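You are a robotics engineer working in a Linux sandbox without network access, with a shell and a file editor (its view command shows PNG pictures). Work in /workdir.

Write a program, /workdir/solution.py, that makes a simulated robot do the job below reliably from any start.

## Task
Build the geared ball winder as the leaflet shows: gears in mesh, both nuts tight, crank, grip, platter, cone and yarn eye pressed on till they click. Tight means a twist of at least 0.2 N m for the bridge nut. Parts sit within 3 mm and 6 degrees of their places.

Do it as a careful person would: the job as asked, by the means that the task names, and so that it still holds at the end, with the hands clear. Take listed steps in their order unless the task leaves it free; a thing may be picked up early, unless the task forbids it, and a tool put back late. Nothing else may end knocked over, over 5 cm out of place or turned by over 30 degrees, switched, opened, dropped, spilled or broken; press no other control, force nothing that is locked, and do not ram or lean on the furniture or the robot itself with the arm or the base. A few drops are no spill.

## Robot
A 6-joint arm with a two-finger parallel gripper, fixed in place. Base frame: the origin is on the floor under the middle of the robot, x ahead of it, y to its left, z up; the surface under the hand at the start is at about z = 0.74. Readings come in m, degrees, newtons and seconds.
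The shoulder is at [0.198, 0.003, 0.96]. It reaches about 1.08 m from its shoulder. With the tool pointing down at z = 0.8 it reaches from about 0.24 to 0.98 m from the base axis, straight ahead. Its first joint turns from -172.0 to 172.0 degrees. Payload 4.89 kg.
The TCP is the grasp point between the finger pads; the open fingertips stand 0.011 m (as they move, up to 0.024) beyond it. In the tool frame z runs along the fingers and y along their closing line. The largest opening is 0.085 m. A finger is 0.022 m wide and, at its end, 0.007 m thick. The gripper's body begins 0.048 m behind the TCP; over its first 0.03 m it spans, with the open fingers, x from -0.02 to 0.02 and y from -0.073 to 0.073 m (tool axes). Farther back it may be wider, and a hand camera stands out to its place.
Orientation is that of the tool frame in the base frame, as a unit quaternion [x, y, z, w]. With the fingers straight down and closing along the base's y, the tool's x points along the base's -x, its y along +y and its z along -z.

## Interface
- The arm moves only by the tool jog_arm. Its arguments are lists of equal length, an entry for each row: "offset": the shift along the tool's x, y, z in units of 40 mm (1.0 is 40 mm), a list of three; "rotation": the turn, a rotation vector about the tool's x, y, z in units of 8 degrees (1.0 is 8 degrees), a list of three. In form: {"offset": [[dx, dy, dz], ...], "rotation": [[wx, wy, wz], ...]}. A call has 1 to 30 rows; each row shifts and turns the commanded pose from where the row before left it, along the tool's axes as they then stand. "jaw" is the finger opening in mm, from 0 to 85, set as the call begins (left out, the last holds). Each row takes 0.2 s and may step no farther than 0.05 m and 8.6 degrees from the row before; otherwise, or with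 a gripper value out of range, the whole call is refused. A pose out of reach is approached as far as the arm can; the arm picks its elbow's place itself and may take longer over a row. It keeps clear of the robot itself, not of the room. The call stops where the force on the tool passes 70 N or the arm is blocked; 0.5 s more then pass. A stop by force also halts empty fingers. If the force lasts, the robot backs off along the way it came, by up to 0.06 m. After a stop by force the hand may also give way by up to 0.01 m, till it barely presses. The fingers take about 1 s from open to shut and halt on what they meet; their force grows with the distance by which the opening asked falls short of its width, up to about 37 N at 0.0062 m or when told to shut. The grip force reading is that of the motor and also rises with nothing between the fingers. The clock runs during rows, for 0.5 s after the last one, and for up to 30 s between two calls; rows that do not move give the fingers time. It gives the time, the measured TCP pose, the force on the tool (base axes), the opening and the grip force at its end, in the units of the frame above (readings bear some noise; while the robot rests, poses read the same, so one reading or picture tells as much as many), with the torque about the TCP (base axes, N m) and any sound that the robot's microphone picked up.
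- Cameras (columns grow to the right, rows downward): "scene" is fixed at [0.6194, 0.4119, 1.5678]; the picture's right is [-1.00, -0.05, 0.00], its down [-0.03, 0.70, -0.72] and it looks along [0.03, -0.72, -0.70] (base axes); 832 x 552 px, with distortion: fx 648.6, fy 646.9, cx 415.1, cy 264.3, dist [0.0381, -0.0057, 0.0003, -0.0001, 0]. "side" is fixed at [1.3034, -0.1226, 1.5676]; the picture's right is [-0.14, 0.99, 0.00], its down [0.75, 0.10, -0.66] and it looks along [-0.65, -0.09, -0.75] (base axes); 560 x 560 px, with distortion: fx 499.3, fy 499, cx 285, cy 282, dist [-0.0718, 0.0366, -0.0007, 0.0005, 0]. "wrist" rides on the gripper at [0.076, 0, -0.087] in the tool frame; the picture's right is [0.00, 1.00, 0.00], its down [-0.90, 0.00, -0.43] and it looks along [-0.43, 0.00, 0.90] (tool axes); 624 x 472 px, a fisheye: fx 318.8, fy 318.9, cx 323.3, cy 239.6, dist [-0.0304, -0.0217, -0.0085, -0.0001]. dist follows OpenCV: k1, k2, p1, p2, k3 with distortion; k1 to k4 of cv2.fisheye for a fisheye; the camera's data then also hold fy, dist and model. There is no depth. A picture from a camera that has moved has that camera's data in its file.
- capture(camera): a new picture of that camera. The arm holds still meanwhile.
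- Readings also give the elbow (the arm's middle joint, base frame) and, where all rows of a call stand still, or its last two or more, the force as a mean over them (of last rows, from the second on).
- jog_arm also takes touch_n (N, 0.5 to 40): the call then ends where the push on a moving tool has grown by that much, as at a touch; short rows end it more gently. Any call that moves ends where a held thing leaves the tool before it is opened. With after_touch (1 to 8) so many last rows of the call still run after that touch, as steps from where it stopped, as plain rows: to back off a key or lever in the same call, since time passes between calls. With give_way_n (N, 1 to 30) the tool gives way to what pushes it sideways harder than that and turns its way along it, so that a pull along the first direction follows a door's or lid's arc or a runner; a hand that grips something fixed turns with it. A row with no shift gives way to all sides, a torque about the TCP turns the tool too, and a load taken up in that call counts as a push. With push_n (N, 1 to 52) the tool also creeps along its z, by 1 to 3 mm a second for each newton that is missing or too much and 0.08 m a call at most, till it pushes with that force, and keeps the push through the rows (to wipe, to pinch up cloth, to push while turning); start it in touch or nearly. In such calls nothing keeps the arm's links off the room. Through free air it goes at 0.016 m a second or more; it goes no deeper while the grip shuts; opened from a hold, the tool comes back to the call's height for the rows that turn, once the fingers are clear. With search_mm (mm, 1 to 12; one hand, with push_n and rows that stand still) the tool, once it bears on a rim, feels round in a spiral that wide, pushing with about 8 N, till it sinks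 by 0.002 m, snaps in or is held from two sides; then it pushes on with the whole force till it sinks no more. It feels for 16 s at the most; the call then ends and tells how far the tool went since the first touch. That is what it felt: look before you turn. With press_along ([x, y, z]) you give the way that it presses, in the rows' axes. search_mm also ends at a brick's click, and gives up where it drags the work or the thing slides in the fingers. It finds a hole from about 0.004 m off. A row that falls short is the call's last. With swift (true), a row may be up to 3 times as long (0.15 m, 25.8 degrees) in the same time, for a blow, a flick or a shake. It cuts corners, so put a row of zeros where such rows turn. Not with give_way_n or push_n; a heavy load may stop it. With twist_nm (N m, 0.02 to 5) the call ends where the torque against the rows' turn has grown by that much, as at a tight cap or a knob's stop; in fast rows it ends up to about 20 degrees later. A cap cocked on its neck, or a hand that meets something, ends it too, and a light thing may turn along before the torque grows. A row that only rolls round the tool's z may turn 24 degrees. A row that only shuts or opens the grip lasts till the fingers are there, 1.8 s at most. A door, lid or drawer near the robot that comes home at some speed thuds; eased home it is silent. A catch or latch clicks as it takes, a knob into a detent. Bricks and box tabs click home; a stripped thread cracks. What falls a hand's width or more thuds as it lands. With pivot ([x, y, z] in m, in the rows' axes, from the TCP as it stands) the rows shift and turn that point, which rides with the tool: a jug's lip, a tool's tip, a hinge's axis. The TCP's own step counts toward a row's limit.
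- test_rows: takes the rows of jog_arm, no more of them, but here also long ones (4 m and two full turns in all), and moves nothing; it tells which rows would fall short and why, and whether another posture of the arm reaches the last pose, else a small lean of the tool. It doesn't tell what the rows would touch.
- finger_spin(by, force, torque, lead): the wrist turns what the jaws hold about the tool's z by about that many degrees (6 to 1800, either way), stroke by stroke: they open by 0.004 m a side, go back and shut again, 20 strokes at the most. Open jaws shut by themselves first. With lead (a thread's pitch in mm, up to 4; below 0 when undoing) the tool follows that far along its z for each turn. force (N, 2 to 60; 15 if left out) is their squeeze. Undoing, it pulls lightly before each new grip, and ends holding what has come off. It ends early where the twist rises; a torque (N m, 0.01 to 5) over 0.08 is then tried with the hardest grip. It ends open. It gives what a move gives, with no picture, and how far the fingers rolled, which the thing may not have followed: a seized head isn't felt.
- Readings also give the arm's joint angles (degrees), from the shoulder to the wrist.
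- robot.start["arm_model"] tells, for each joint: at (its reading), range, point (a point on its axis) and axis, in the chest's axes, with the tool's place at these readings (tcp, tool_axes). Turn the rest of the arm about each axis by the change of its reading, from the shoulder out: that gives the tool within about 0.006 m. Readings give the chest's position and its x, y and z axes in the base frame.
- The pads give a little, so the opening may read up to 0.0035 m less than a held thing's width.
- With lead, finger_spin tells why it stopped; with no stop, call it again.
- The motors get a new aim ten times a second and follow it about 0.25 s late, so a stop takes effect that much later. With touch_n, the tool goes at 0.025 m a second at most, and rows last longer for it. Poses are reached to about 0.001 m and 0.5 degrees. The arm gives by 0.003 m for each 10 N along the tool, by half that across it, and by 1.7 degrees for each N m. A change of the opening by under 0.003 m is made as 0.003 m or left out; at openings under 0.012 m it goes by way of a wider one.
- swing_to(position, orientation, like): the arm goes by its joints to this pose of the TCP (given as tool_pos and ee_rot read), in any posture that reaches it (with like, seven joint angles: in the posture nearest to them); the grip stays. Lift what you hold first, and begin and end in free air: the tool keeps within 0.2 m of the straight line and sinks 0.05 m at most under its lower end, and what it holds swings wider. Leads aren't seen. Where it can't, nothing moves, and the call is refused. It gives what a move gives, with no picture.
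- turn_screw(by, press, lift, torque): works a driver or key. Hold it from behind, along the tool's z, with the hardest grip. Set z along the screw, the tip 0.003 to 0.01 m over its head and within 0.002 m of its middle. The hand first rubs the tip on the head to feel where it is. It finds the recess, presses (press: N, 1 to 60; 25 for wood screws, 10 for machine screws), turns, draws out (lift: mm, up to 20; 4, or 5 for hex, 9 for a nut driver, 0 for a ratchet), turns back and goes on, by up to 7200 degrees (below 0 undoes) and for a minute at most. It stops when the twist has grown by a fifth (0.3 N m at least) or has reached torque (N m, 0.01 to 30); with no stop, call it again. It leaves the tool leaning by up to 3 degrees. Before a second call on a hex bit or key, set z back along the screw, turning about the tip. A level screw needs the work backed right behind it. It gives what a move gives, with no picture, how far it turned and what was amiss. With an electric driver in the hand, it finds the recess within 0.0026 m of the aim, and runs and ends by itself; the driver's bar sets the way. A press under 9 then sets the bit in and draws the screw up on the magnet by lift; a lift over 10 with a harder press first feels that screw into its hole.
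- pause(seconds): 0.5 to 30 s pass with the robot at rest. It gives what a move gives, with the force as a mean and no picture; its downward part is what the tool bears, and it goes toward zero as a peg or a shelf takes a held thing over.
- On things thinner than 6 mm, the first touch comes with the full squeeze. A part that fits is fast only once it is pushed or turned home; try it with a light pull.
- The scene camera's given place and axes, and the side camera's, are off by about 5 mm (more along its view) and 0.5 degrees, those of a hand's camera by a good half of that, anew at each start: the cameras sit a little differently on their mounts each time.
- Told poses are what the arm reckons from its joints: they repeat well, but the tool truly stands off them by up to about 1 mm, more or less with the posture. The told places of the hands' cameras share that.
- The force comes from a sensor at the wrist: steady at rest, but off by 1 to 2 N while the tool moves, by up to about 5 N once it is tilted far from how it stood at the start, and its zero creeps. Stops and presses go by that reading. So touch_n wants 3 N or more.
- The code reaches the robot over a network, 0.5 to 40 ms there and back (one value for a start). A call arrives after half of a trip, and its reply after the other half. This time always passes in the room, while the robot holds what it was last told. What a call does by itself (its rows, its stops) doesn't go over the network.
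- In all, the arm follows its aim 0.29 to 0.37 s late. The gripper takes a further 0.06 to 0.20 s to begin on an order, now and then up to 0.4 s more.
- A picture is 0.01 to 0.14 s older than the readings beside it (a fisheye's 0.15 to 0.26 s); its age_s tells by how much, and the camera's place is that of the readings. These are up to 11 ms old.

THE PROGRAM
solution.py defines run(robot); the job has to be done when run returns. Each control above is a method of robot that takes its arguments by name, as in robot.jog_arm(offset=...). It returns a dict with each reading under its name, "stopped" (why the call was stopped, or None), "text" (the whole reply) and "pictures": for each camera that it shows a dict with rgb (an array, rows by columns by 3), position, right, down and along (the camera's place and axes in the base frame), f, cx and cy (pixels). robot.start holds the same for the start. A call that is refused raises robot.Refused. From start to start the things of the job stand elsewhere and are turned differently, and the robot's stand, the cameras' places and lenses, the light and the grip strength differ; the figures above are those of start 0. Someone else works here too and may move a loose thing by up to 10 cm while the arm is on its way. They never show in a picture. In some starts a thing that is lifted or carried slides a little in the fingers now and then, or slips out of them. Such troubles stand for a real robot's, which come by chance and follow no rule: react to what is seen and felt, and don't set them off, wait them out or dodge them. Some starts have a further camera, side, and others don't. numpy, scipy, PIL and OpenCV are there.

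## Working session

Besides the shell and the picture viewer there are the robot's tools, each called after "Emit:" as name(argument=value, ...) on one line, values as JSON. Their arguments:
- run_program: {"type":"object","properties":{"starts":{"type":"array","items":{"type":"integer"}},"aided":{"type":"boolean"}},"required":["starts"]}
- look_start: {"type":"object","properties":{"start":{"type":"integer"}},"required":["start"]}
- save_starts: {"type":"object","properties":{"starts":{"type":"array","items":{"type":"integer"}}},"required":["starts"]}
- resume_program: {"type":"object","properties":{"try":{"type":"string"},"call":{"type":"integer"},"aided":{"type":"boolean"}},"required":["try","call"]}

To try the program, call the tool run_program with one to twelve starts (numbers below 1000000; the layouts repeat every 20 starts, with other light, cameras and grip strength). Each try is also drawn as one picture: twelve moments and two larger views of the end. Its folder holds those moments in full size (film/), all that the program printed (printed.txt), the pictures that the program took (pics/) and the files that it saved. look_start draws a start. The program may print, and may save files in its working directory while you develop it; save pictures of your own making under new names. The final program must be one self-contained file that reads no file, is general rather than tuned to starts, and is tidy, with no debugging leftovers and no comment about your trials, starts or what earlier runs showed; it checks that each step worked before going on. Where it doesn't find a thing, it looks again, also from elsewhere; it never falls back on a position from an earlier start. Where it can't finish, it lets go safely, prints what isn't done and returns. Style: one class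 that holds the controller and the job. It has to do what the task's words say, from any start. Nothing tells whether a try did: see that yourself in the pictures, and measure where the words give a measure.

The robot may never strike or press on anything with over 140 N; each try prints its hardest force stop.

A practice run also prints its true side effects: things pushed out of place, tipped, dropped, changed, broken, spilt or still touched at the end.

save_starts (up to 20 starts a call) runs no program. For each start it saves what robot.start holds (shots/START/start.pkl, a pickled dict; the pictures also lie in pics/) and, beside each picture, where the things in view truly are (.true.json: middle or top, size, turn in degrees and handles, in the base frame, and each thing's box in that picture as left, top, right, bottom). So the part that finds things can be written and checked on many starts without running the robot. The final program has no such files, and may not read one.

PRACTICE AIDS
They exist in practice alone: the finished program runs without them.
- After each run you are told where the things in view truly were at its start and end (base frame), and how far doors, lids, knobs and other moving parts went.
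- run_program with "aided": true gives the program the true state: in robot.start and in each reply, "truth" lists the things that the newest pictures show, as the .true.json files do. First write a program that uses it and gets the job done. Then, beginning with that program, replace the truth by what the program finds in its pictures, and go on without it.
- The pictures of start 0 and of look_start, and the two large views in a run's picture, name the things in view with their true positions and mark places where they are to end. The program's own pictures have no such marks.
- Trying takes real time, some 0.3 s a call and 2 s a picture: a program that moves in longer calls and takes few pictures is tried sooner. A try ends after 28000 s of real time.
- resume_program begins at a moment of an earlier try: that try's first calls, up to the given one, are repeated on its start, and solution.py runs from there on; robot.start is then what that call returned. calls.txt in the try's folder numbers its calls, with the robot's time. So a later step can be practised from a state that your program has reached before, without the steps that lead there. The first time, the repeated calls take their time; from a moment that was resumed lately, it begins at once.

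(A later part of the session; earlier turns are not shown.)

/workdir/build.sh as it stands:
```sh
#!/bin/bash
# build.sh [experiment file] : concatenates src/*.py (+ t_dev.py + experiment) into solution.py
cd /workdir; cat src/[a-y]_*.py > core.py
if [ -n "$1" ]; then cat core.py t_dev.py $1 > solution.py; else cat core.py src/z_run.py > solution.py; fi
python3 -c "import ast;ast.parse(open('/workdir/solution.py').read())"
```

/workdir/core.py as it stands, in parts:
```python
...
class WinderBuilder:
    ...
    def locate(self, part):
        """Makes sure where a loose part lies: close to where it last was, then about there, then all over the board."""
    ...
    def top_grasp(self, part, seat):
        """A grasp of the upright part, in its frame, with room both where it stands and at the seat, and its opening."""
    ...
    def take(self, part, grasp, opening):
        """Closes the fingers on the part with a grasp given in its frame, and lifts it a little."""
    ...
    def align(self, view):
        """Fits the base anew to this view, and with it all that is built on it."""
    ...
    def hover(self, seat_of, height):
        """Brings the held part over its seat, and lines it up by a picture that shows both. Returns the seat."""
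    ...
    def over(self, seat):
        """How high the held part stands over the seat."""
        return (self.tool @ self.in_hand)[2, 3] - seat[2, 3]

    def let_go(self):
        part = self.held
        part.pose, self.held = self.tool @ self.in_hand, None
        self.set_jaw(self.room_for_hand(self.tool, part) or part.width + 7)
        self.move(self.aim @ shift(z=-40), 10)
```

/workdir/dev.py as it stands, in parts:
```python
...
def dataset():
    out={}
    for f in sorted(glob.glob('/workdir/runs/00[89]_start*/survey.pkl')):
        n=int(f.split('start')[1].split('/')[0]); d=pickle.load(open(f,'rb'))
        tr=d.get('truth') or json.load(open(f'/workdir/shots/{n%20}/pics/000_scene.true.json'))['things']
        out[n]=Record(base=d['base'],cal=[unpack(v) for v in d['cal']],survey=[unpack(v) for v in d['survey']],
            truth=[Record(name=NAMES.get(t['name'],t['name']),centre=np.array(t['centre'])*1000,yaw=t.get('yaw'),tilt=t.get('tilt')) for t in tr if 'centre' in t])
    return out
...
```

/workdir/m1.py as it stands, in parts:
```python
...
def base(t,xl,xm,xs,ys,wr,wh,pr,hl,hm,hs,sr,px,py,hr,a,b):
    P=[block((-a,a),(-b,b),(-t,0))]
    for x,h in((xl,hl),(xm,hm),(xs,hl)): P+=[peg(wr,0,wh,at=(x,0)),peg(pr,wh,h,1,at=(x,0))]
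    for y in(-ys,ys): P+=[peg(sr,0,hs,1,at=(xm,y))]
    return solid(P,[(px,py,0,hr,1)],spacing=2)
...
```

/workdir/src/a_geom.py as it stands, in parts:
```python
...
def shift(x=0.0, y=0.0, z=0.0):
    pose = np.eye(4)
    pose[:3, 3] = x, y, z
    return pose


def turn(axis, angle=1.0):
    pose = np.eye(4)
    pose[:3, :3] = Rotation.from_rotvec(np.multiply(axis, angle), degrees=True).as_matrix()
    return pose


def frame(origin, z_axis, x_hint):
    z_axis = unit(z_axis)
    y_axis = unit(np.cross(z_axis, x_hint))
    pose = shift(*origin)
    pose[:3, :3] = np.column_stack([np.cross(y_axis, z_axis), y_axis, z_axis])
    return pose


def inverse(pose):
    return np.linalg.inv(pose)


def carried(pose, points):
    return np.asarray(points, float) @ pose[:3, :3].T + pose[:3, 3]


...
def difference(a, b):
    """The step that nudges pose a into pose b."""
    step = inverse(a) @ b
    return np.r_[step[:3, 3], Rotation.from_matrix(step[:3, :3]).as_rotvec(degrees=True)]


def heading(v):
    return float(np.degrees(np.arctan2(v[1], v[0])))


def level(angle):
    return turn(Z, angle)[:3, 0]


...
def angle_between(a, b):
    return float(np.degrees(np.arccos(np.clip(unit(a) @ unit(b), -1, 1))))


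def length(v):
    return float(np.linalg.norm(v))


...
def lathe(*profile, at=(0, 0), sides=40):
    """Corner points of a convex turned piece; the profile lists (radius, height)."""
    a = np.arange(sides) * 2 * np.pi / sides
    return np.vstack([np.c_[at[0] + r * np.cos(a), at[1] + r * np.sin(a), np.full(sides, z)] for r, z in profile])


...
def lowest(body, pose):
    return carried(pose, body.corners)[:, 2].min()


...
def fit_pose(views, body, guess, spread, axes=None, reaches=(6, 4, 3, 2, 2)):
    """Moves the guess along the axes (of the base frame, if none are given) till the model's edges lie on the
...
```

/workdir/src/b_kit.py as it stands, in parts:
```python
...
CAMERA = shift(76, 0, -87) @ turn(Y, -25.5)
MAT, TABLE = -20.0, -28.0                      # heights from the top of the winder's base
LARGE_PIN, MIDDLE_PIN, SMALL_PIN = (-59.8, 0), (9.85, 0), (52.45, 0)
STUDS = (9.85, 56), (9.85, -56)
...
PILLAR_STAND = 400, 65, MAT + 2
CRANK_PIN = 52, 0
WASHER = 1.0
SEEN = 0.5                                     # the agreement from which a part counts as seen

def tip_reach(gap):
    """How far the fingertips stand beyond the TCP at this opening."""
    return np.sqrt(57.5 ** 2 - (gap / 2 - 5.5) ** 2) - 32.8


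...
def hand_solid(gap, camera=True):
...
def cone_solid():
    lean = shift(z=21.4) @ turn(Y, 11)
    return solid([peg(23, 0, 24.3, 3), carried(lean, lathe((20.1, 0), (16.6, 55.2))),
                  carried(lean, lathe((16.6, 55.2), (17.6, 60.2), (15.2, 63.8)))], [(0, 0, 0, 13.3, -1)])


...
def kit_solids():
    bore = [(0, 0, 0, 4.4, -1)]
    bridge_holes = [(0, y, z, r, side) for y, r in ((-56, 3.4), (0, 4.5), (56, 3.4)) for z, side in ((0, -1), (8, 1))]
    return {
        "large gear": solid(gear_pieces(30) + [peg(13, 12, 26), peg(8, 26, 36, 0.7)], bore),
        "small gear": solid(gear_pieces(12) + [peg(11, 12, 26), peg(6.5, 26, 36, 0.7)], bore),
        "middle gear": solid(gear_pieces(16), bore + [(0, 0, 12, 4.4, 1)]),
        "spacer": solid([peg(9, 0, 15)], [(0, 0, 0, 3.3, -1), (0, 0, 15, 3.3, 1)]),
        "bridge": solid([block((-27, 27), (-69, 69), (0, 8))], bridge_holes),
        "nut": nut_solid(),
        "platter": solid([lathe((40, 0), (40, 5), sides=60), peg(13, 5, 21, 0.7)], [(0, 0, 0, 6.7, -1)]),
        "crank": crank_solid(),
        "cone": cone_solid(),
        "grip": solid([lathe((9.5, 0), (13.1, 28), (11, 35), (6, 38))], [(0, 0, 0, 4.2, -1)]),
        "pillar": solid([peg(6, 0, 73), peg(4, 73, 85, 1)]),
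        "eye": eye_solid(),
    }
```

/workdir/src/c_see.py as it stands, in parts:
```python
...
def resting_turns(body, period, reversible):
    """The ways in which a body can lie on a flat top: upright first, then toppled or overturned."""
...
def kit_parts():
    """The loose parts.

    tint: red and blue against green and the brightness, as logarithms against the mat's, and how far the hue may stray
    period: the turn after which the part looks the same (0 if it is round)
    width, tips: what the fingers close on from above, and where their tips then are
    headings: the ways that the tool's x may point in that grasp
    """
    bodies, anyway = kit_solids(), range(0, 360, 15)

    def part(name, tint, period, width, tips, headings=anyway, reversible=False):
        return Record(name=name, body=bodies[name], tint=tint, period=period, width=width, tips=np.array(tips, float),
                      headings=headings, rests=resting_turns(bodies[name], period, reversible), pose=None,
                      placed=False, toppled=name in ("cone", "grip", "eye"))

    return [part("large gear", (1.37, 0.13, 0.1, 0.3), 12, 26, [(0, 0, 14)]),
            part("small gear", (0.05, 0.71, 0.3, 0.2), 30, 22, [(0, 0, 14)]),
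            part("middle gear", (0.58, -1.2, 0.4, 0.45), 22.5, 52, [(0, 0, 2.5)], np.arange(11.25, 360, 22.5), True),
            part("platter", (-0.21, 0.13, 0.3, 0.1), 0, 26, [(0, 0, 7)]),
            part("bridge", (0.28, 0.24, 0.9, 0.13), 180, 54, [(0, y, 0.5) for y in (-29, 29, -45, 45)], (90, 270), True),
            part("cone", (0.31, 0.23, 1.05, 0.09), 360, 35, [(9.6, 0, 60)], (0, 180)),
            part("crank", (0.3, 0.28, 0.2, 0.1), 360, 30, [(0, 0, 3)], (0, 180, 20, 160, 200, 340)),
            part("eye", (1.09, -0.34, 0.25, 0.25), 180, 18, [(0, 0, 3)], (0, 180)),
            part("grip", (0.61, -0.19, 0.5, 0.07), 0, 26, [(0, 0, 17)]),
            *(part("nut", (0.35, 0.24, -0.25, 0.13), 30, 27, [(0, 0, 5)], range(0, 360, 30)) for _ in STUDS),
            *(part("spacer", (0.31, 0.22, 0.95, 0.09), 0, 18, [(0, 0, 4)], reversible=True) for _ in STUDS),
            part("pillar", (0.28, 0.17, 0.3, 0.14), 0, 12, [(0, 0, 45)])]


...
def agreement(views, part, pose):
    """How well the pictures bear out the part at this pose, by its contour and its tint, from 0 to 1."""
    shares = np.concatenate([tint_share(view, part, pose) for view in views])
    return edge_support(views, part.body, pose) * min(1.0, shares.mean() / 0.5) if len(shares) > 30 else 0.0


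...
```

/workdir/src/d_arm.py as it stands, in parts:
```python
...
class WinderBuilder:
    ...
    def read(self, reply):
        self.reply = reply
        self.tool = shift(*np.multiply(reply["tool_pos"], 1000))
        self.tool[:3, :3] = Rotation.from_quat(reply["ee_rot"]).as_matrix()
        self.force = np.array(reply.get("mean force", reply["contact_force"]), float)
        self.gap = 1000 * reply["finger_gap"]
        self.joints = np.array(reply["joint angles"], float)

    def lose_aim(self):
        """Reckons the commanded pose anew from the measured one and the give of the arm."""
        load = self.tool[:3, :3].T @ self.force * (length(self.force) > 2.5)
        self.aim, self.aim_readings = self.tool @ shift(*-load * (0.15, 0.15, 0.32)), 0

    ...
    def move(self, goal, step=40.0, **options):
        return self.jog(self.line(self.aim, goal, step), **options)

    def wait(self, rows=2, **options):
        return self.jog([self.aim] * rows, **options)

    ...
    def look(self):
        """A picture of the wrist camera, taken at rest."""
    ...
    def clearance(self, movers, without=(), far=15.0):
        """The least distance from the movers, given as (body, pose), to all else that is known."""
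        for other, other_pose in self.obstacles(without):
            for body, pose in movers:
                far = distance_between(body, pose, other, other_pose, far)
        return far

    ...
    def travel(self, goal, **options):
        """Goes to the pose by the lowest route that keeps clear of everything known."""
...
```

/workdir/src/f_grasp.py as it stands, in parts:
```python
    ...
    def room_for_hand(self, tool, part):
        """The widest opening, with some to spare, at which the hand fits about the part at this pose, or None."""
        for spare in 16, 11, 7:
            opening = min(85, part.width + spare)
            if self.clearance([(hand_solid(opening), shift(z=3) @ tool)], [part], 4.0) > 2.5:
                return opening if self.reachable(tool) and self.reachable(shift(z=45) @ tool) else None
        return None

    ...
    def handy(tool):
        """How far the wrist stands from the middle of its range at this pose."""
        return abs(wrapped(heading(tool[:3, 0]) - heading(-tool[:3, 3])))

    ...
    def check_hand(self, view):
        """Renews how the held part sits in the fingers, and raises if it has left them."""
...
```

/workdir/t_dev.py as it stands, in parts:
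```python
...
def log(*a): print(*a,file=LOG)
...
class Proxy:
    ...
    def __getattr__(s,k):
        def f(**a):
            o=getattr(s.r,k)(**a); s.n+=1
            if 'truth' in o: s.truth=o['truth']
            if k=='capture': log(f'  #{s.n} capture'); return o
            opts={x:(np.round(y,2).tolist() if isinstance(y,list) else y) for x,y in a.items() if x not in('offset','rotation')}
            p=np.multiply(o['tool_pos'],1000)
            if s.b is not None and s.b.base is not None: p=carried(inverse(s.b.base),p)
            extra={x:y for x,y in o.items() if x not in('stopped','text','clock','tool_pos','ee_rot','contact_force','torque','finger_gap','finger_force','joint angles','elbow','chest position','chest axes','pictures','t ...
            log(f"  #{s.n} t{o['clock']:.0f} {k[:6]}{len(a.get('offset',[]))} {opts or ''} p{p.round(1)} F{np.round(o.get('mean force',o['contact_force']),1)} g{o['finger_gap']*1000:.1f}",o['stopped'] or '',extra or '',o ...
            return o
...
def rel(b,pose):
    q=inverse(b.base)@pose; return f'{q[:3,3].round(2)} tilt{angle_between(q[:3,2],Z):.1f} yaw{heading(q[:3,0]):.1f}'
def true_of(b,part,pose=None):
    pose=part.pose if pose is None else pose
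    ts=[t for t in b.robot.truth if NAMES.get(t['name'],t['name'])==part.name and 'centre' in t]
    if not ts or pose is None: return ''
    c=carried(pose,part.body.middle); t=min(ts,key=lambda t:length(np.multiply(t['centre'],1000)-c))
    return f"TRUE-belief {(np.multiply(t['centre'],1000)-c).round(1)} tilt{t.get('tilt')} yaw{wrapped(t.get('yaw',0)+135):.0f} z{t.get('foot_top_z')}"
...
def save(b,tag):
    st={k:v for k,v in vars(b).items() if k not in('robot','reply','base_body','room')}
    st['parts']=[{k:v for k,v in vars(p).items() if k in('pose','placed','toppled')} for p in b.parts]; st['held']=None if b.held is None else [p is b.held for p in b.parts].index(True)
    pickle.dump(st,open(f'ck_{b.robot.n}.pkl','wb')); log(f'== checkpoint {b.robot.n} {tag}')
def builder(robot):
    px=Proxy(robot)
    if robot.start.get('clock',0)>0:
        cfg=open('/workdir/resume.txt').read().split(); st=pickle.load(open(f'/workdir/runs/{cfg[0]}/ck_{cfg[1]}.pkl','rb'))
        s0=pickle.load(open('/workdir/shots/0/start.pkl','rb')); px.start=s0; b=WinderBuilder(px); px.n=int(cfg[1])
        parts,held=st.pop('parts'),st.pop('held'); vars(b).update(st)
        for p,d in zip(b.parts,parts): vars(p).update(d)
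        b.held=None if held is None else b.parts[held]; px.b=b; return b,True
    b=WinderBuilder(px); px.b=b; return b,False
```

View /workdir/runs/010_start1/film.png

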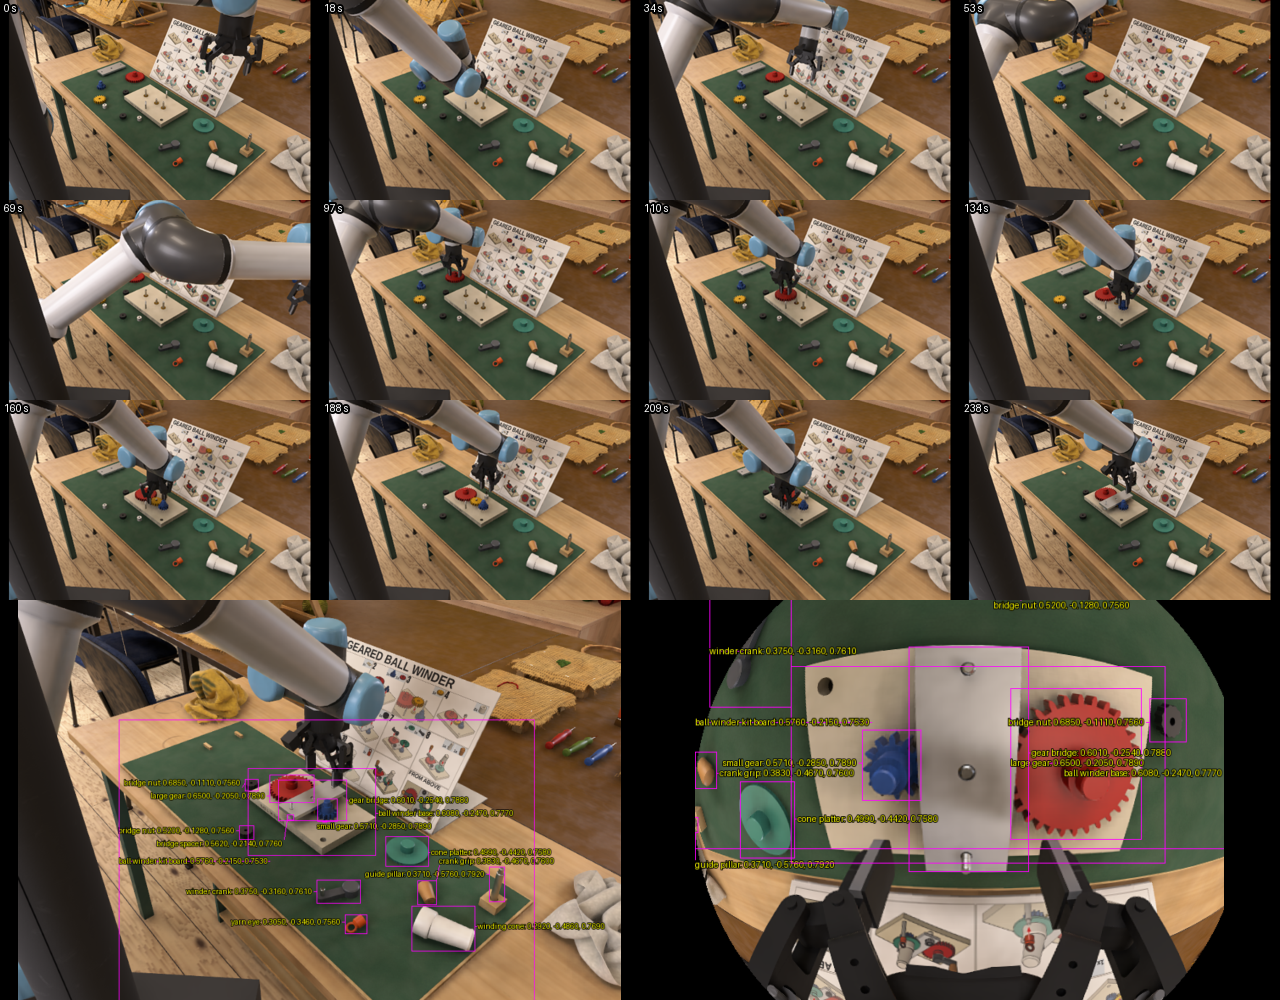

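```bash
cd /workdir
sed -i 's/^MAT, TABLE = -20.0, -28.0 /MAT, TABLE = -21.0, -29.0 /; s/^WASHER = 1.0/WASHER = 1.8/' src/b_kit.py
sed -i 's/"spacer": solid(\[peg(9, 0, 15)\], \[(0, 0, 0, 3.3, -1), (0, 0, 15, 3.3, 1)\])/"spacer": solid([peg(9, 0, 14.6)], [(0, 0, 0, 3.3, -1), (0, 0, 14.6, 3.3, 1)])/' src/b_kit.py
python3 - <<'E'
s=open('/workdir/t_dev.py').read()
s=s.replace("'truth','mean force')","'truth','mean force',\"joints allow a turn about the tool's z of\")").replace("o['stopped'] or '',","(o['stopped'] or '')[:150].replace('the force on the tool changed by as much as was asked; the commanded pose now lies on the row','TOUCH'),")
open('/workdir/t_dev.py','w').write(s)
import cv2,numpy as np
ims=[cv2.imread(f'/workdir/runs/010_start1/pics/{n}_wrist.png') for n in ('070','089','127','165')] if False else None
E
ls runs/010_start1/pics | grep wrist.png | tr '\n' ' '
cat > x2.py <<'E'
def run(robot):
    b,resumed=builder(robot)
    try:
        P={}
        for p in b.parts: P.setdefault(p.name,[]).append(p)
        part=P['nut'][0]; seat_of=lambda:b.base@shift(*STUDS[1],22.6)
        g=b.top_grasp(part,seat_of()); b.take(part,*g)
        seat=b.hover(seat_of,16+5); save(b,'hover nut')
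        b.move(shift(z=-1.5)@seat@inverse(b.in_hand),2,touch_n=5); log('over',b.over(seat),rel(b,b.tool@b.in_hand))
        b.robot.verbose=True
        b.wait(4,push_n=5); log('over',b.over(seat))
        for i in range(3):
            b.read(b.robot.finger_spin(by=720,force=20,torque=0.35,lead=1.0)); b.lose_aim(); log('over',b.over(seat))
            v=b.look(); log(true_of(b,part,seat))
    except Exception: log(traceback.format_exc()); print(traceback.format_exc()[-200:])
E
./build.sh x2.py; echo "010_start1 172" > resume.txt
```

```text
000_wrist.png 004_wrist.png 008_wrist.png 012_wrist.png 016_wrist.png 019_wrist.png 023_wrist.png 032_wrist.png 035_wrist.png 039_wrist.png 042_wrist.png 046_wrist.png 049_wrist.png 053_wrist.png 056_wrist.png 060_wrist.png 063_wrist.png 066_wrist.png 070_wrist.png 074_wrist.png 081_wrist.png 085_wrist.png 093_wrist.png 097_wrist.png 104_wrist.png 107_wrist.png 115_wrist.png 119_wrist.png 126_wrist.png 129_wrist.png 137_wrist.png 140_wrist.png 147_wrist.png 151_wrist.png 159_wrist.png 162_wrist.png 169_wrist.png 172_wrist.png 180_wrist.png 183_wrist.png 190_wrist.png 193_wrist.png 201_wrist.png 
```

Emit:
resume_program(try="010_start1", call=172, aided=true)

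```text
start 1: the program ran to its end; ended at 416 s after 24 calls; force stops 0; side effects: none; picture: runs/011_start1/film.png
truly, at the start (base frame, m): large gear middle [0.826, -0.131, 0.766], turned -35.0 degrees; middle gear middle [0.628, -0.008, 0.754], turned 129.0 degrees; small gear middle [0.729, 0.011, 0.766], turned 175.0 degrees; gear bridge middle [0.887, -0.003, 0.76], turned -135.0 degrees; bridge spacer middle [0.514, -0.194, 0.755], turned -100.0 degrees; bridge spacer middle [0.583, -0.041, 0.755], turned 71.0 degrees; guide pillar middle [0.371, -0.576, 0.792], turned -135.0 degrees; bridge nut middle [0.52, -0.128, 0.756], turned 169.0 degrees; bridge nut middle [0.685, -0.111, 0.756], turned -56.0 degrees; winder crank middle [0.375, -0.316, 0.761], turned -67.0 degrees; crank grip middle [0.383, -0.467, 0.76], turned -91.0 degrees; cone platter middle [0.499, -0.442, 0.758], turned -135.0 degrees; winding cone middle [0.292, -0.486, 0.769], turned -30.0 degrees; yarn eye middle [0.305, -0.346, 0.756], turned -146.0 degrees; cream napkin middle [0.343, -0.755, 0.762], its own corners [[0.451, -0.764, 0.741], [0.337, -0.822, 0.741], [0.273, -0.848, 0.741], [0.36, -0.696, 0.785]], 24% lying open
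truly, at the end (base frame, m): large gear middle [0.65, -0.204, 0.789], turned -39.0 degrees; middle gear middle [0.601, -0.254, 0.777], turned 146.0 degrees; small gear middle [0.571, -0.284, 0.789], turned 166.0 degrees; gear bridge middle [0.601, -0.254, 0.788], turned -135.0 degrees; bridge spacer middle [0.64, -0.293, 0.776], turned -112.0 degrees; bridge spacer middle [0.561, -0.214, 0.776], turned 52.0 degrees; guide pillar middle [0.371, -0.576, 0.792], turned -135.0 degrees; bridge nut middle [0.561, -0.214, 0.799], turned 164.0 degrees; bridge nut middle [0.685, -0.111, 0.756], turned -56.0 degrees; winder crank middle [0.375, -0.316, 0.761], turned -67.0 degrees; crank grip middle [0.383, -0.467, 0.76], turned -91.0 degrees; cone platter middle [0.499, -0.442, 0.758], turned -135.0 degrees; winding cone middle [0.292, -0.486, 0.769], turned -30.0 degrees; yarn eye middle [0.305, -0.346, 0.756], turned -146.0 degrees; ball winder kit board middle [0.576, -0.215, 0.753], turned -135.0 degrees; ball winder base middle [0.608, -0.247, 0.777], turned -135.0 degrees
```

```bash
cd /workdir && cut -c1-900 runs/011_start1/log.txt | tail -32
```

```text
  #193 capture
TRUE-belief [0.2 1.3 1.6] tilt0 yaw-60 z[0.793, 0.809]
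  #194 t415 finger0 {'by': 720, 'force': 20, 'torque': 0.35, 'lead': 1.0} p[  8.5 -56.1  53.9] F[ 0.5 -1.3 -0.2] g41.2  {'fingers rolled': 720.0, 'strokes': 6} clock: 415.4
tool_pos: [0.5617, -0.2143, 0.8227]
ee_rot: [0.127, 0.992, -0.004, -0.015]
contact_force: [0.4, -1.3, -0.2]
mean force: [0.5, -1.27, -0.16]
torque: [0.17, 0.04, 0.0]
finger_gap: 0.0412
finger_force: 0.1
joint angles: [-36.8, 23.0, 0.0, 113.6, 135.4, 91.2, -22.2]
elbow: [0.197, -0.0939, 1.3509]
chest position: [0.0001, -0.0001, 0.9599]
chest axes: [[1.0, 0.0, 0.0], [0.0, 1.0, 0.0], [0.0, 0.0, 1.0]]
fingers rolled: 720.0
strokes: 6
over 1.5188975337933925
  #195 t416 jog_ar1  p[  8.5 -56.1  53.9] F[ 0.5 -1.2 -0.2] g41.2   clock: 416.2
tool_pos: [0.5617, -0.2143, 0.8227]
ee_rot: [0.127, 0.992, -0.004, -0.015]
contact_force: [0.3, -1.1, -0.2]
mean force: [0.47, -1.21, -0.15]
torque: [0.15, 0.02, 0.0]
finger_gap: 0.0412
finger_force: 0.1
joint angles: [-36.8, 23.0, 0.0, 113.6, 135.4, 91.2, -22.2]
elbow: [0.197, -0.0939, 1.3509]
joints allow a turn about the tool's z of: [190.0, -150.0]
chest position: [0.0001, -0.0001, 0.9599]
chest axes: [[1.0, 0.0, 0.0], [0.0, 1.0, 0.0], [0.0, 0.0, 1.0]]
  #196 capture
TRUE-belief [ 0.2  1.3 -0.4] tilt0 yaw-61 z[0.791, 0.807]
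```

```bash
cd /workdir && grep -e '^  #' -e over -e TRUE -e stop runs/011_start1/log.txt | cut -c1-220 | sed 's/clock: .*//' | tail -26
```

```text
  #182 t251 jog_ar3  p[  9.8 -56.6  73.5] F[-0.4 -0.4  0. ] g27.3   
  #183 t251 jog_ar1  p[  9.5 -57.   73.4] F[-0.2 -0.2 -0. ] g27.3   
  #184 capture
< check_hand 0s in_hand [-1.13 -0.82 29.78] axis[ 0.02  0.01 -1.  ] x150.8 agree 0.74 TRUE-belief [0.4 1.2 0.6] tilt1 yaw-60 z[0.813, 0.83]
  #185 t252 jog_ar1  p[  9.6 -56.8  74.5] F[-0.1  0.  -0.1] g27.3   
< hover 3s 
== checkpoint 185 hover nut
  #186 t255 jog_ar12 {'touch_n': 5} p[  9.4 -57.   57.6] F[ 0.5 -0.4  0.7] g27.3 stopped in row 11: TOUCH's line, as far along as the tool got {'stopped in row 11': "the force on the tool changed by as much as was asked;
over 5.210850771287369 [  9.67 -56.09  27.81] tilt0.1 yaw150.1
  #187 t257 jog_ar4 {'push_n': 5} p[  9.4 -57.   57.6] F[2.4 0.4 3.9] g27.3   
over 5.210850771287369
  #188 t308 finger0 {'by': 720, 'force': 20, 'torque': 0.35, 'lead': 1.0} p[  9.1 -56.1  57.2] F[-0.  -0.6 -0. ] g41.2  {'fingers rolled': 720.0, 'strokes': 6} 
over 4.802487861201826
  #189 t309 jog_ar1  p[  9.1 -56.1  57.2] F[-0.  -0.6 -0. ] g41.2   
  #190 capture
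TRUE-belief [0.2 1.3 3.6] tilt0 yaw-59 z[0.795, 0.811]
  #191 t362 finger0 {'by': 720, 'force': 20, 'torque': 0.35, 'lead': 1.0} p[  8.9 -56.3  55.3] F[ 0.3 -1.1  0. ] g41.2  {'fingers rolled': 720.0, 'strokes': 6} 
over 2.9087140054811016
  #192 t362 jog_ar1  p[  8.9 -56.3  55.3] F[ 0.2 -1.   0. ] g41.2   
  #193 capture
TRUE-belief [0.2 1.3 1.6] tilt0 yaw-60 z[0.793, 0.809]
  #194 t415 finger0 {'by': 720, 'force': 20, 'torque': 0.35, 'lead': 1.0} p[  8.5 -56.1  53.9] F[ 0.5 -1.3 -0.2] g41.2  {'fingers rolled': 720.0, 'strokes': 6} 
over 1.5188975337933925
  #195 t416 jog_ar1  p[  8.5 -56.1  53.9] F[ 0.5 -1.2 -0.2] g41.2   
  #196 capture
TRUE-belief [ 0.2  1.3 -0.4] tilt0 yaw-61 z[0.791, 0.807]
```

```bash
cd /workdir && python3 - <<'E'
s=open('/workdir/t_dev.py').read()
s=s.replace("""'truth','mean force',""","""'truth','mean force',""").replace("for x,y in o.items() if x not in('stopped'","for x,y in o.items() if not x.startswith('stopped') and x not in('stopped'")
s=s.replace("o['text'] if s.verbose else '')","f'{time.time()-t0:.0f}s' if time.time()-t0>3 else '')").replace("o=getattr(s.r,k)(**a); s.n+=1","t0=time.time(); o=getattr(s.r,k)(**a); s.n+=1")
s=s.replace("px.n=int(cfg[1])","px.n=int(cfg[-1])")
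s=s.replace("b.parts[held]; px.b=b; return b,True","b.parts[held]; px.b=b; b.read(robot.start)\n        if len(cfg)>2: b.lose_aim()\n        return b,True")
open('/workdir/t_dev.py','w').write(s)
E
cat > x2.py <<'E'
def press(b,part,seat_of,lead):
    g=b.top_grasp(part,seat_of()); b.take(part,*g)
    seat=b.hover(seat_of,lead+5); save(b,'hover '+part.name)
    b.move(shift(z=-1.5)@seat@inverse(b.in_hand),2,touch_n=5); log('over',b.over(seat),rel(b,b.tool@b.in_hand))
    for f in 5,10,15,20,26,32:
        b.wait(8,push_n=f); log('over',b.over(seat))
    b.move(b.tool); b.wait(2); log('over',b.over(seat))
    b.let_go(); part.placed=True
    v=b.look(); b.align(v); v.covers+=[(p.body,p.pose) for p in b.parts if p.placed and p is not part]
    part.pose=fit_pose([v],part.body,part.pose,(1,1,1,1,1,3)); log('placed',rel(b,part.pose),agreement([v],part,part.pose),true_of(b,part)); save(b,part.name)
def run(robot):
    b,resumed=builder(robot)
    try:
        P={}
        for p in b.parts: P.setdefault(p.name,[]).append(p)
        part=P['nut'][0]
        for i in range(2):
            b.read(b.robot.finger_spin(by=720,force=20,torque=0.35,lead=1.0)); b.lose_aim(); log(b.reply['text'].split('chest axes')[1][50:]); log(b.reply['torque'])
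        part.pose=b.base@shift(*STUDS[1],22.6); part.placed=True; b.held=None
        b.move(shift(z=40)@b.aim); b.look(); log(true_of(b,part))
        press(b,P['platter'][0],lambda:b.base@shift(*SMALL_PIN,WASHER+26),10)
        press(b,P['crank'][0],lambda:b.base@shift(*LARGE_PIN,WASHER+26)@turn(Z,180),10)
    except Exception: log(traceback.format_exc()); print(traceback.format_exc()[-200:])
E
./build.sh x2.py; echo "011_start1 185 196" > resume.txt; head -3 runs/011_start1/calls.txt; tail -2 runs/011_start1/calls.txt
```

```text
1 5.3 s jog_arm
2 6.2 s jog_arm
3 6.2 s capture
195 416.2 s jog_arm
196 416.3 s capture
```

Emit:
resume_program(try="011_start1", call=196, aided=true)

```text
start 1: the program ran to its end; ended at 522 s after 57 calls; force stops 0; side effects: none; picture: runs/012_start1/film.png
truly, at the start (base frame, m): large gear middle [0.826, -0.131, 0.766], turned -35.0 degrees; middle gear middle [0.628, -0.008, 0.754], turned 129.0 degrees; small gear middle [0.729, 0.011, 0.766], turned 175.0 degrees; gear bridge middle [0.887, -0.003, 0.76], turned -135.0 degrees; bridge spacer middle [0.514, -0.194, 0.755], turned -100.0 degrees; bridge spacer middle [0.583, -0.041, 0.755], turned 71.0 degrees; guide pillar middle [0.371, -0.576, 0.792], turned -135.0 degrees; bridge nut middle [0.52, -0.128, 0.756], turned 169.0 degrees; bridge nut middle [0.685, -0.111, 0.756], turned -56.0 degrees; winder crank middle [0.375, -0.316, 0.761], turned -67.0 degrees; crank grip middle [0.383, -0.467, 0.76], turned -91.0 degrees; cone platter middle [0.499, -0.442, 0.758], turned -135.0 degrees; winding cone middle [0.292, -0.486, 0.769], turned -30.0 degrees; yarn eye middle [0.305, -0.346, 0.756], turned -146.0 degrees; cream napkin middle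 [0.343, -0.755, 0.762], its own corners [[0.451, -0.764, 0.741], [0.337, -0.822, 0.741], [0.273, -0.848, 0.741], [0.36, -0.696, 0.785]], 24% lying open
truly, at the end (base frame, m): large gear middle [0.65, -0.205, 0.789], turned -39.0 degrees; middle gear middle [0.601, -0.254, 0.777], turned 146.0 degrees; small gear middle [0.571, -0.285, 0.789], turned 165.0 degrees; gear bridge middle [0.601, -0.254, 0.788], turned -135.0 degrees; bridge spacer middle [0.561, -0.214, 0.776], turned 52.0 degrees; guide pillar middle [0.372, -0.576, 0.792], turned -135.0 degrees; bridge nut middle [0.561, -0.214, 0.799], turned 131.0 degrees; bridge nut middle [0.685, -0.111, 0.756], turned -56.0 degrees; winder crank middle [0.667, -0.188, 0.81], turned -134.0 degrees; crank grip middle [0.383, -0.467, 0.76], turned -91.0 degrees; cone platter middle [0.571, -0.285, 0.808], turned -118.0 degrees; winding cone middle [0.292, -0.486, 0.769], turned -30.0 degrees; yarn eye middle [0.305, -0.346, 0.756], turned -146.0 degrees; ball winder base middle [0.608, -0.247, 0.777], turned -135.0 degrees; ball winder kit board middle [0.576, -0.216, 0.753], turned -135.0 degrees; ball winder leaflet middle [0.776, -0.415, 0.873], turned -135.0 degrees
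```

```bash
cd /workdir && grep -v -e '^> ' -e '< align' -e 'capture' -e '^  #[0-9]* t[0-9]* jog_ar[0-9]*  p' runs/012_start1/log.txt | cut -c1-260
```

```text
  #197 t432 finger0 {'by': 720, 'force': 20, 'torque': 0.35, 'lead': 1.0} p[  8.6 -55.5  54. ] F[ 0.2 -0.7  0.2] g41.6 the twist at the wrist rose to the torque asked for {'fingers rolled': 36.0, 'strokes': 2} 10s
0]]
fingers rolled: 36.0
strokes: 2
stopped: the twist at the wrist rose to the torque asked for
[0.09, 0.01, 0.01]
  #198 t444 finger0 {'by': 720, 'force': 20, 'torque': 0.35, 'lead': 1.0} p[  9.  -55.3  53.9] F[ 0.2 -1.   0. ] g38.4 the twist at the wrist rose to the torque asked for {'fingers rolled': 1.0, 'strokes': 2} 8s
0]]
fingers rolled: 1.0
strokes: 2
stopped: the twist at the wrist rose to the torque asked for
[0.11, 0.02, -0.01]
TRUE-belief [ 0.2  1.3 -0.4] tilt0 yaw-94 z[0.791, 0.807]
< top_grasp 0s 42
  #202 t448 jog_ar6 {'jaw': 42} p[215.4  60.8  47.8] F[ 0.2 -0.6  0.1] g42.4   
  #206 t452 jog_ar10 {'touch_n': 7} p[214.8  60.5  10.4] F[ 0.1 -0.8  0.3] g42.4   
  #207 t454 jog_ar7 {'jaw': 0} p[214.8  60.5  10.5] F[ 0.3 -1.   0.4] g26.0   
< check_hand 0s in_hand [ 1.21 -0.96 31.8 ] axis[-0.01  0.   -1.  ] x135.5 agree 0.82 TRUE-belief [0.8 0.5 0.6] tilt0 yaw0 z[0.775, 0.796]
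< take 6s 
< check_hand 0s in_hand [ 0.97 -0.73 31.98] axis[ 0. -0. -1.] x135.5 agree 0.70 TRUE-belief [0.3 0.7 0.7] tilt0 yaw17 z[0.812, 0.834]
< hover 2s 
== checkpoint 214 hover platter
  #215 t463 jog_ar9 {'touch_n': 5} p[51.6  1.  60.7] F[ 0.1 -1.1  0.1] g26.0 stopped in row 9: TOUCH's line, as far along as the tool got  
over 0.9625064086598059 [52.45  0.32 28.76] tilt0.2 yaw149.7
  #216 t465 jog_ar8 {'push_n': 5} p[51.6  1.3 60.6] F[-0.4 -0.6  4.4] g26.0   
over 0.8625064086598968
  #217 t467 jog_ar8 {'push_n': 10} p[51.6  1.6 60.5] F[-0.9 -0.1  8.9] g26.0   
over 0.7625064086597604
  #218 t470 jog_ar8 {'push_n': 15} p[51.3  1.8 60.4] F[-2.2 -0.2 14.3] g26.0   
over 0.6625064086598513
  #219 t472 jog_ar8 {'push_n': 20} p[51.2  1.7 60.3] F[-1.6  0.7 19. ] g26.0   
over 0.5558902120276343
  #220 t474 jog_ar8 {'push_n': 26} p[51.3  1.5 58.9] F[-3.3  2.1 24.2] g26.0  {'heard': 'snap'} 
over -0.8441097879724566
  #221 t476 jog_ar8 {'push_n': 32} p[51.2  2.  57. ] F[-2.7  1.9 30.3] g26.0   
over -2.7414468419755167
over -2.6365953948187553
  #224 t480 jog_ar4 {'jaw': 42.0} p[51.   1.9 57.1] F[ 0.2 -1.1  0.3] g42.0   
< let_go 1s 
placed [52.29  0.85 27.  ] tilt0.6 yaw150.2 0.7778732884026904 TRUE-belief [0.6 1.2 1.6] tilt0 yaw17 z[0.797, 0.818]
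== checkpoint 227 platter
< top_grasp 0s 46
  #228 t485 jog_ar6 {'jaw': 46} p[222.6 -94.   43.8] F[ 0.1 -1.1  0.4] g46.0   
  #232 t489 jog_ar10 {'touch_n': 7} p[221.5 -94.5   5.6] F[ 0.2 -1.1  0.5] g46.0   
  #233 t492 jog_ar7 {'jaw': 0} p[221.5 -94.5   5.7] F[ 0.3 -1.1  0.6] g29.2   
< check_hand 0s in_hand [ 0.32 -0.27 26.81] axis[ 0.01  0.   -1.  ] x20.2 agree 0.43 TRUE-belief [-0.2  1.   0.6] tilt0 yaw68 z[0.776, 0.802]
< take 5s 
< check_hand 0s in_hand [ 0.03 -0.75 26.73] axis[ 0.01  0.   -1.  ] x21.1 agree 0.63 TRUE-belief [ 1.3  1.2 -0.3] tilt1 yaw0 z[0.812, 0.839]
< hover 3s 
== checkpoint 240 hover crank
  #241 t502 jog_ar9 {'touch_n': 5} p[-60.    0.4  56.1] F[-0.4 -0.8  1. ] g29.2 stopped in row 9: TOUCH's line, as far along as the tool got  
over 1.6136752005148765 [-60.09  -0.21  29.41] tilt0.3 yaw179.9
  #242 t505 jog_ar8 {'push_n': 5} p[-60.    0.5  55.9] F[-1.  -0.4  4.4] g29.2   
over 1.412715679023563
  #243 t507 jog_ar8 {'push_n': 10} p[-60.    0.5  55.8] F[-2.   0.3  8.9] g29.2   
over 1.312715679023654
  #244 t509 jog_ar8 {'push_n': 15} p[-60.1   0.6  55.7] F[-3.2  1.1 14.1] g29.2   
over 1.2124617838255745
  #245 t511 jog_ar8 {'push_n': 20} p[-60.5   0.8  55.1] F[-4.2  2.  18.7] g29.2  {'heard': 'snap'} 
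over 0.6127156790236086
  #246 t514 jog_ar8 {'push_n': 26} p[-60.5   0.9  55. ] F[-5.3  2.7 25. ] g29.2   
over 0.512461783825529
  #247 t516 jog_ar8 {'push_n': 32} p[-60.7   1.3  54.8] F[-6.3  3.5 31.2] g29.6   
over 0.3114287725616123
over 0.41246178382550625
  #250 t520 jog_ar4 {'jaw': 46.0} p[-60.6   1.2  54.9] F[-0.3 -0.8  0.4] g46.0   
< let_go 1s 
placed [-60.35  -0.11  29.49] tilt0.5 yaw-179.8 0.7717018131339743 TRUE-belief [ 1.3  0.4 -1.3] tilt0 yaw1 z[0.797, 0.823]
== checkpoint 253 crank
```

```bash
cd /workdir
python3 - <<'E'
s=open('src/c_see.py').read()
s=s.replace('''    def part(name, tint, period, width, tips, headings=anyway, reversible=False):
        return Record(name=name, body=bodies[name], tint=tint, period=period, width=width, tips=np.array(tips, float),
                      headings=headings, rests=resting_turns(bodies[name], period, reversible), pose=None,
                      placed=False, toppled=name in ("cone", "grip", "eye"))
''','''    def part(name, tint, period, width, tips, headings=anyway, reversible=False, handle=None):
        return Record(name=name, body=bodies[name], tint=tint, period=period, width=width, tips=np.array(tips, float),
                      headings=headings, handle=shift(z=tips[0][2] + 5) if handle is None else handle,
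                      rests=resting_turns(bodies[name], period, reversible), pose=None, placed=False,
                      toppled=name in ("cone", "grip", "eye"))
''')
s=s.replace("[(9.6, 0, 60)], (0, 180)),","[(9.6, 0, 60)], (0, 180), handle=CONE_LEAN @ shift(z=22)),")
s=s.replace("[(0, 0, 3)], (0, 180)),","[(0, 0, 3)], (0, 180), handle=shift(z=12)),")
s=s.replace("[(0, y, 0.5) for y","[(0, y, 1.2) for y")
s=s.replace('''    headings: the ways that the tool's x may point in that grasp
''','''    headings: the ways that the tool's x may point in that grasp
    handle: the middle and axis of the stretch by which the part is taken when it lies toppled
''')
open('src/c_see.py','w').write(s)
s=open('src/b_kit.py').read()
s=s.replace("    lean = shift(z=21.4) @ turn(Y, 11)\n","").replace("carried(lean, lathe((20.1","carried(CONE_LEAN, lathe((20.1").replace("carried(lean, lathe((16.6","carried(CONE_LEAN, lathe((16.6")
s=s.replace("CRANK_PIN = 52, 0\n","CRANK_PIN = 52, 0\nCONE_LEAN = shift(z=21.4) @ turn(Y, 11)\n")
open('src/b_kit.py','w').write(s)
s=open('src/f_grasp.py').read()
s=s.replace('''            if self.clearance([(hand_solid(opening), shift(z=3) @ tool)], [part], 4.0) > 2.5:
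''','''            hands = (hand_solid(opening), shift(z=3) @ tool), (hand_solid(part.width), shift(z=2) @ tool)
            if self.clearance(hands, [part], 4.0) > 3:
''')
open('src/f_grasp.py','w').write(s)
E
cat > src/h_turn.py <<'E'

    # ------------------------------------------------------------ standing toppled parts up

    def side_grasps(self, part, leans):
        """Grasps across the handle of a toppled part, in its frame, that lean toward its top end; firmest first."""
        handle, grasps = part.pose @ part.handle, []
        ways = [heading(handle[:3, 2])] if handle[2, 2] > -0.97 else range(0, 360, 45)
        for way, lean, side, depth, offset in itertools.product(ways, leans, (0, 180), (10, 7, 4), (0, -3, 3, -6, 6)):
            pad = frame(handle[:3, 3], -Z, level(way)) @ turn(Y, -lean) @ turn(Z, side)
            tool = pad @ shift(offset, 0, depth - tip_reach(part.width))
            if lowest(hand_solid(part.width), tool) > self.base[2, 3] + TABLE + 1:
                grasps.append((abs(offset) - 0.7 * depth + 0.15 * abs(lean - leans[0]), inverse(part.pose) @ tool))
        return [grasp for _, grasp in sorted(grasps, key=lambda item: item[0])]

    def free_places(self, part):
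        """Places on the mat that are well clear of other things, the nearest first."""
        places = [(x, y, MAT) for x in range(-280, 321, 40) for y in (-160, -120, -60, 0) if y < -130 or abs(x) > 190]
        others = [(carried(p.pose, p.body.middle), p.body.radius) for p in self.parts if p is not part and p.pose is not None]
        places = [place for place in carried(self.base, places)
                  if all(length((place - middle)[:2]) > radius + part.body.radius + 25 for middle, radius in others)]
        return sorted(places, key=lambda place: length(place - part.pose[:3, 3]))

    def setting_down(self, part, grasp, rest, useful=lambda pose: True):
        """A pose on a free place of the mat, turned as the rest, in which the part can be let go from this grasp."""
        rest = shift(*-carried(rest, part.body.middle) * (1, 1, 0) - lowest(part.body, rest) * Z) @ rest
        if lowest(hand_solid(part.width), rest @ grasp) < 1.5:
            return None
        for place in self.free_places(part)[:8]:
            poses = [shift(*place) @ turn(Z, angle) @ rest for angle in range(0, 360, 30)]
            for pose in sorted(poses, key=lambda pose: self.handy(pose @ grasp))[:7]:
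                if (self.room_for_hand(pose @ grasp, part) or 0) > part.width + 12 and useful(pose):
                    return pose
        return None

    def righting(self, part):
        """A grasp, its opening and the pose to set the part down in, which bring it upright or a quarter turn nearer."""
        tilt = angle_between(part.pose[:3, 2], Z)
        for slack in 0, 7, 14:
            for grasp in self.side_grasps(part, (45, 50, 40, 55, 35, 60, 30)):
                closing = grasp[:3, 1] * np.sign(np.cross(Z, (part.pose @ grasp)[:3, 1]) @ -part.pose[:3, 2] or 1)
                rest = turn(closing, slack) if tilt < 135 else part.pose @ turn(closing, 90 + slack - tilt)
                if lowest(hand_solid(part.width), rest @ grasp) - lowest(part.body, rest) < 1.5:
                    continue
                opening = self.room_for_hand(part.pose @ grasp, part)
                goal = opening and self.setting_down(part, grasp, rest)
                if opening and goal is not None:
                    return grasp, opening, goal
        return None

    def freeing(self, part):
        """A grasp, its opening and a pose to lay the part down in where it can be stood up."""
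        def useful(pose):
            return self.righting(Record(**{**vars(part), "pose": pose})) is not None

        for grasp in self.side_grasps(part, (0, 15, -15, 30, -30, -45)):
            opening = self.room_for_hand(part.pose @ grasp, part)
            goal = opening and self.setting_down(part, grasp, part.pose)
            if opening and goal is not None:
                return grasp, opening, goal
        return None

    def shift_part(self, part, grasp, opening, goal):
        """Takes the part and sets it down on the mat in the given pose."""
        self.take(part, grasp, opening)
        self.travel(shift(z=12) @ goal @ inverse(self.in_hand))
        self.check_hand(self.look())
        self.move(shift(z=6) @ goal @ inverse(self.in_hand))
        self.move(shift(z=-9) @ self.aim, 1.5, touch_n=3)
        self.let_go()
E
cat > x3.py <<'E'
def press(b,part,seat_of,lead):
    g=b.top_grasp(part,seat_of()); b.take(part,*g)
    seat=b.hover(seat_of,lead+5); save(b,'hover '+part.name)
    b.move(shift(z=-1.5)@seat@inverse(b.in_hand),2,touch_n=5); log('over',b.over(seat),rel(b,b.tool@b.in_hand))
    for f in 5,12,18,24,30:
        b.wait(8,push_n=f); log('over',b.over(seat))
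        if b.reply.get('heard'): break
    b.move(b.tool); b.wait(2); log('over',b.over(seat))
    b.let_go(); part.placed=True
    v=b.look(); b.align(v); v.covers+=[(p.body,p.pose) for p in b.parts if p.placed and p is not part]
    part.pose=fit_pose([v],part.body,part.pose,(1,1,1,1,1,3)); log('placed',rel(b,part.pose),agreement([v],part,part.pose),true_of(b,part)); save(b,part.name)
def stand(b,part):
    for i in range(4):
        b.locate(part)
        if angle_between(part.pose[:3,2],Z)<20: save(b,'stood '+part.name); return
        t=time.time(); plan=b.righting(part); log('righting',plan is not None,time.time()-t)
        plan=plan or b.freeing(part)
        log('plan',difference(np.eye(4),plan[0]),plan[1],rel(b,plan[2]),'leans',angle_between((part.pose@plan[0])[:3,2],-Z),angle_between((plan[2]@plan[0])[:3,2],-Z))
        b.shift_part(part,*plan)
def run(robot):
    b,resumed=builder(robot)
    try:
        P={}
        for p in b.parts: P.setdefault(p.name,[]).append(p)
        stand(b,P['cone'][0])
        press(b,P['cone'][0],lambda:b.base@shift(*SMALL_PIN,WASHER+26+5),16)
        stand(b,P['grip'][0])
        press(b,P['grip'][0],lambda:P['crank'][0].pose@shift(*CRANK_PIN,10),16)
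        stand(b,P['eye'][0])
    except Exception: log(traceback.format_exc()); print(traceback.format_exc()[-200:])
E
./build.sh x3.py; echo "012_start1 253" > resume.txt
cat > lg.sh <<'E'
#!/bin/bash
grep -v -e '^> ' -e '< align' -e 'capture' -e '^  #[0-9]* t[0-9]* jog_ar[0-9]*  p.*  $' -e "jog_ar[0-9]* {'jaw': [0-9.]*} p.*  $" -e '< take' -e '< hover' -e '< let_go' -e '< locate' /workdir/runs/$1/log.txt | sed "s/stopped in row \([0-9]*\): TOUCH.*got/TOUCH\1/" | cut -c1-${2:-200}
E
chmod +x lg.sh
```

```text
(no output)
```

Emit:
resume_program(try="012_start1", call=253, aided=true)

```text
start 1: the program ran to its end; ended at 547 s after 14 calls; force stops 0; side effects: none; picture: runs/013_start1/film.png
truly, at the start (base frame, m): large gear middle [0.826, -0.131, 0.766], turned -35.0 degrees; middle gear middle [0.628, -0.008, 0.754], turned 129.0 degrees; small gear middle [0.729, 0.011, 0.766], turned 175.0 degrees; gear bridge middle [0.887, -0.003, 0.76], turned -135.0 degrees; bridge spacer middle [0.514, -0.194, 0.755], turned -100.0 degrees; bridge spacer middle [0.583, -0.041, 0.755], turned 71.0 degrees; guide pillar middle [0.371, -0.576, 0.792], turned -135.0 degrees; bridge nut middle [0.52, -0.128, 0.756], turned 169.0 degrees; bridge nut middle [0.685, -0.111, 0.756], turned -56.0 degrees; winder crank middle [0.375, -0.316, 0.761], turned -67.0 degrees; crank grip middle [0.383, -0.467, 0.76], turned -91.0 degrees; cone platter middle [0.499, -0.442, 0.758], turned -135.0 degrees; winding cone middle [0.292, -0.486, 0.769], turned -30.0 degrees; yarn eye middle [0.305, -0.346, 0.756], turned -146.0 degrees; cream napkin middle [0.343, -0.755, 0.762], its own corners [[0.451, -0.764, 0.741], [0.337, -0.822, 0.741], [0.273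, -0.848, 0.741], [0.36, -0.696, 0.785]], 24% lying open
truly, at the end (base frame, m): large gear middle [0.65, -0.205, 0.789], turned -39.0 degrees; middle gear middle [0.601, -0.254, 0.777], turned 146.0 degrees; small gear middle [0.571, -0.285, 0.789], turned 165.0 degrees; gear bridge middle [0.601, -0.254, 0.788], turned -135.0 degrees; bridge spacer middle [0.64, -0.293, 0.776], turned -112.0 degrees; bridge spacer middle [0.561, -0.214, 0.776], turned 52.0 degrees; guide pillar middle [0.372, -0.576, 0.792], turned -135.0 degrees; bridge nut middle [0.561, -0.214, 0.799], turned 131.0 degrees; bridge nut middle [0.685, -0.111, 0.756], turned -56.0 degrees; winder crank middle [0.667, -0.188, 0.81], turned -134.0 degrees; crank grip middle [0.383, -0.467, 0.76], turned -91.0 degrees; cone platter middle [0.571, -0.285, 0.808], turned -118.0 degrees; winding cone middle [0.292, -0.486, 0.769], turned -29.0 degrees; yarn eye middle [0.305, -0.346, 0.756], turned -146.0 degrees; cream napkin middle [0.343, -0.755, 0.762], its own corners [[0.451, -0.764, 0.741], [0.337, -0.822, 0.741], [0.273, -0.848, 0.741], [0.36, -0.696, 0.785]], 24% lying open; ball winder kit board middle [0.576, -0.216, 0.753], turned -135.0 degrees
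g
    try: r=f(self,*a,**k)
           ~^^^^^^^^^^^^^
  File "solution.py", line 979, in take
    raise RuntimeError(f"the {part.name} was not caught well")
RuntimeError: the cone was not caught well
```

```bash
cd /workdir && ./lg.sh 013_start1
```

```text
< spot 2s 0.93 [351.08 -69.92   2.66] tilt92.2 yaw105.3
< confirm 2s True 0.93 [351.08 -69.92   2.66] tilt92.2 yaw105.3 TRUE-belief [ 0.8  0.5 -0.3] tilt92 yaw105 z[0.739, 0.799]
righting True 0.08147549629211426
plan [  3.78  10.    51.96 110.61 -81.96  38.68] 51 [197.22 -59.24 -21.  ] tilt0.0 yaw-15.2 leans 45.000000000085954 48.16358725430924
  #264 t542 jog_ar10 {'touch_n': 7} p[399.8 -50.    9.4] F[-5.4  0.5  1.2] g50.8   
Traceback (most recent call last):
  File "solution.py", line 1189, in run
    stand(b,P['cone'][0])
    ~~~~~^^^^^^^^^^^^^^^^
  File "solution.py", line 1183, in stand
    b.shift_part(part,*plan)
    ~~~~~~~~~~~~^^^^^^^^^^^^
  File "solution.py", line 1097, in shift_part
    self.take(part, grasp, opening)
    ~~~~~~~~~^^^^^^^^^^^^^^^^^^^^^^
  File "solution.py", line 1137, in g
    try: r=f(self,*a,**k)
           ~^^^^^^^^^^^^^
  File "solution.py", line 979, in take
    raise RuntimeError(f"the {part.name} was not caught well")
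RuntimeError: the cone was not caught well
```

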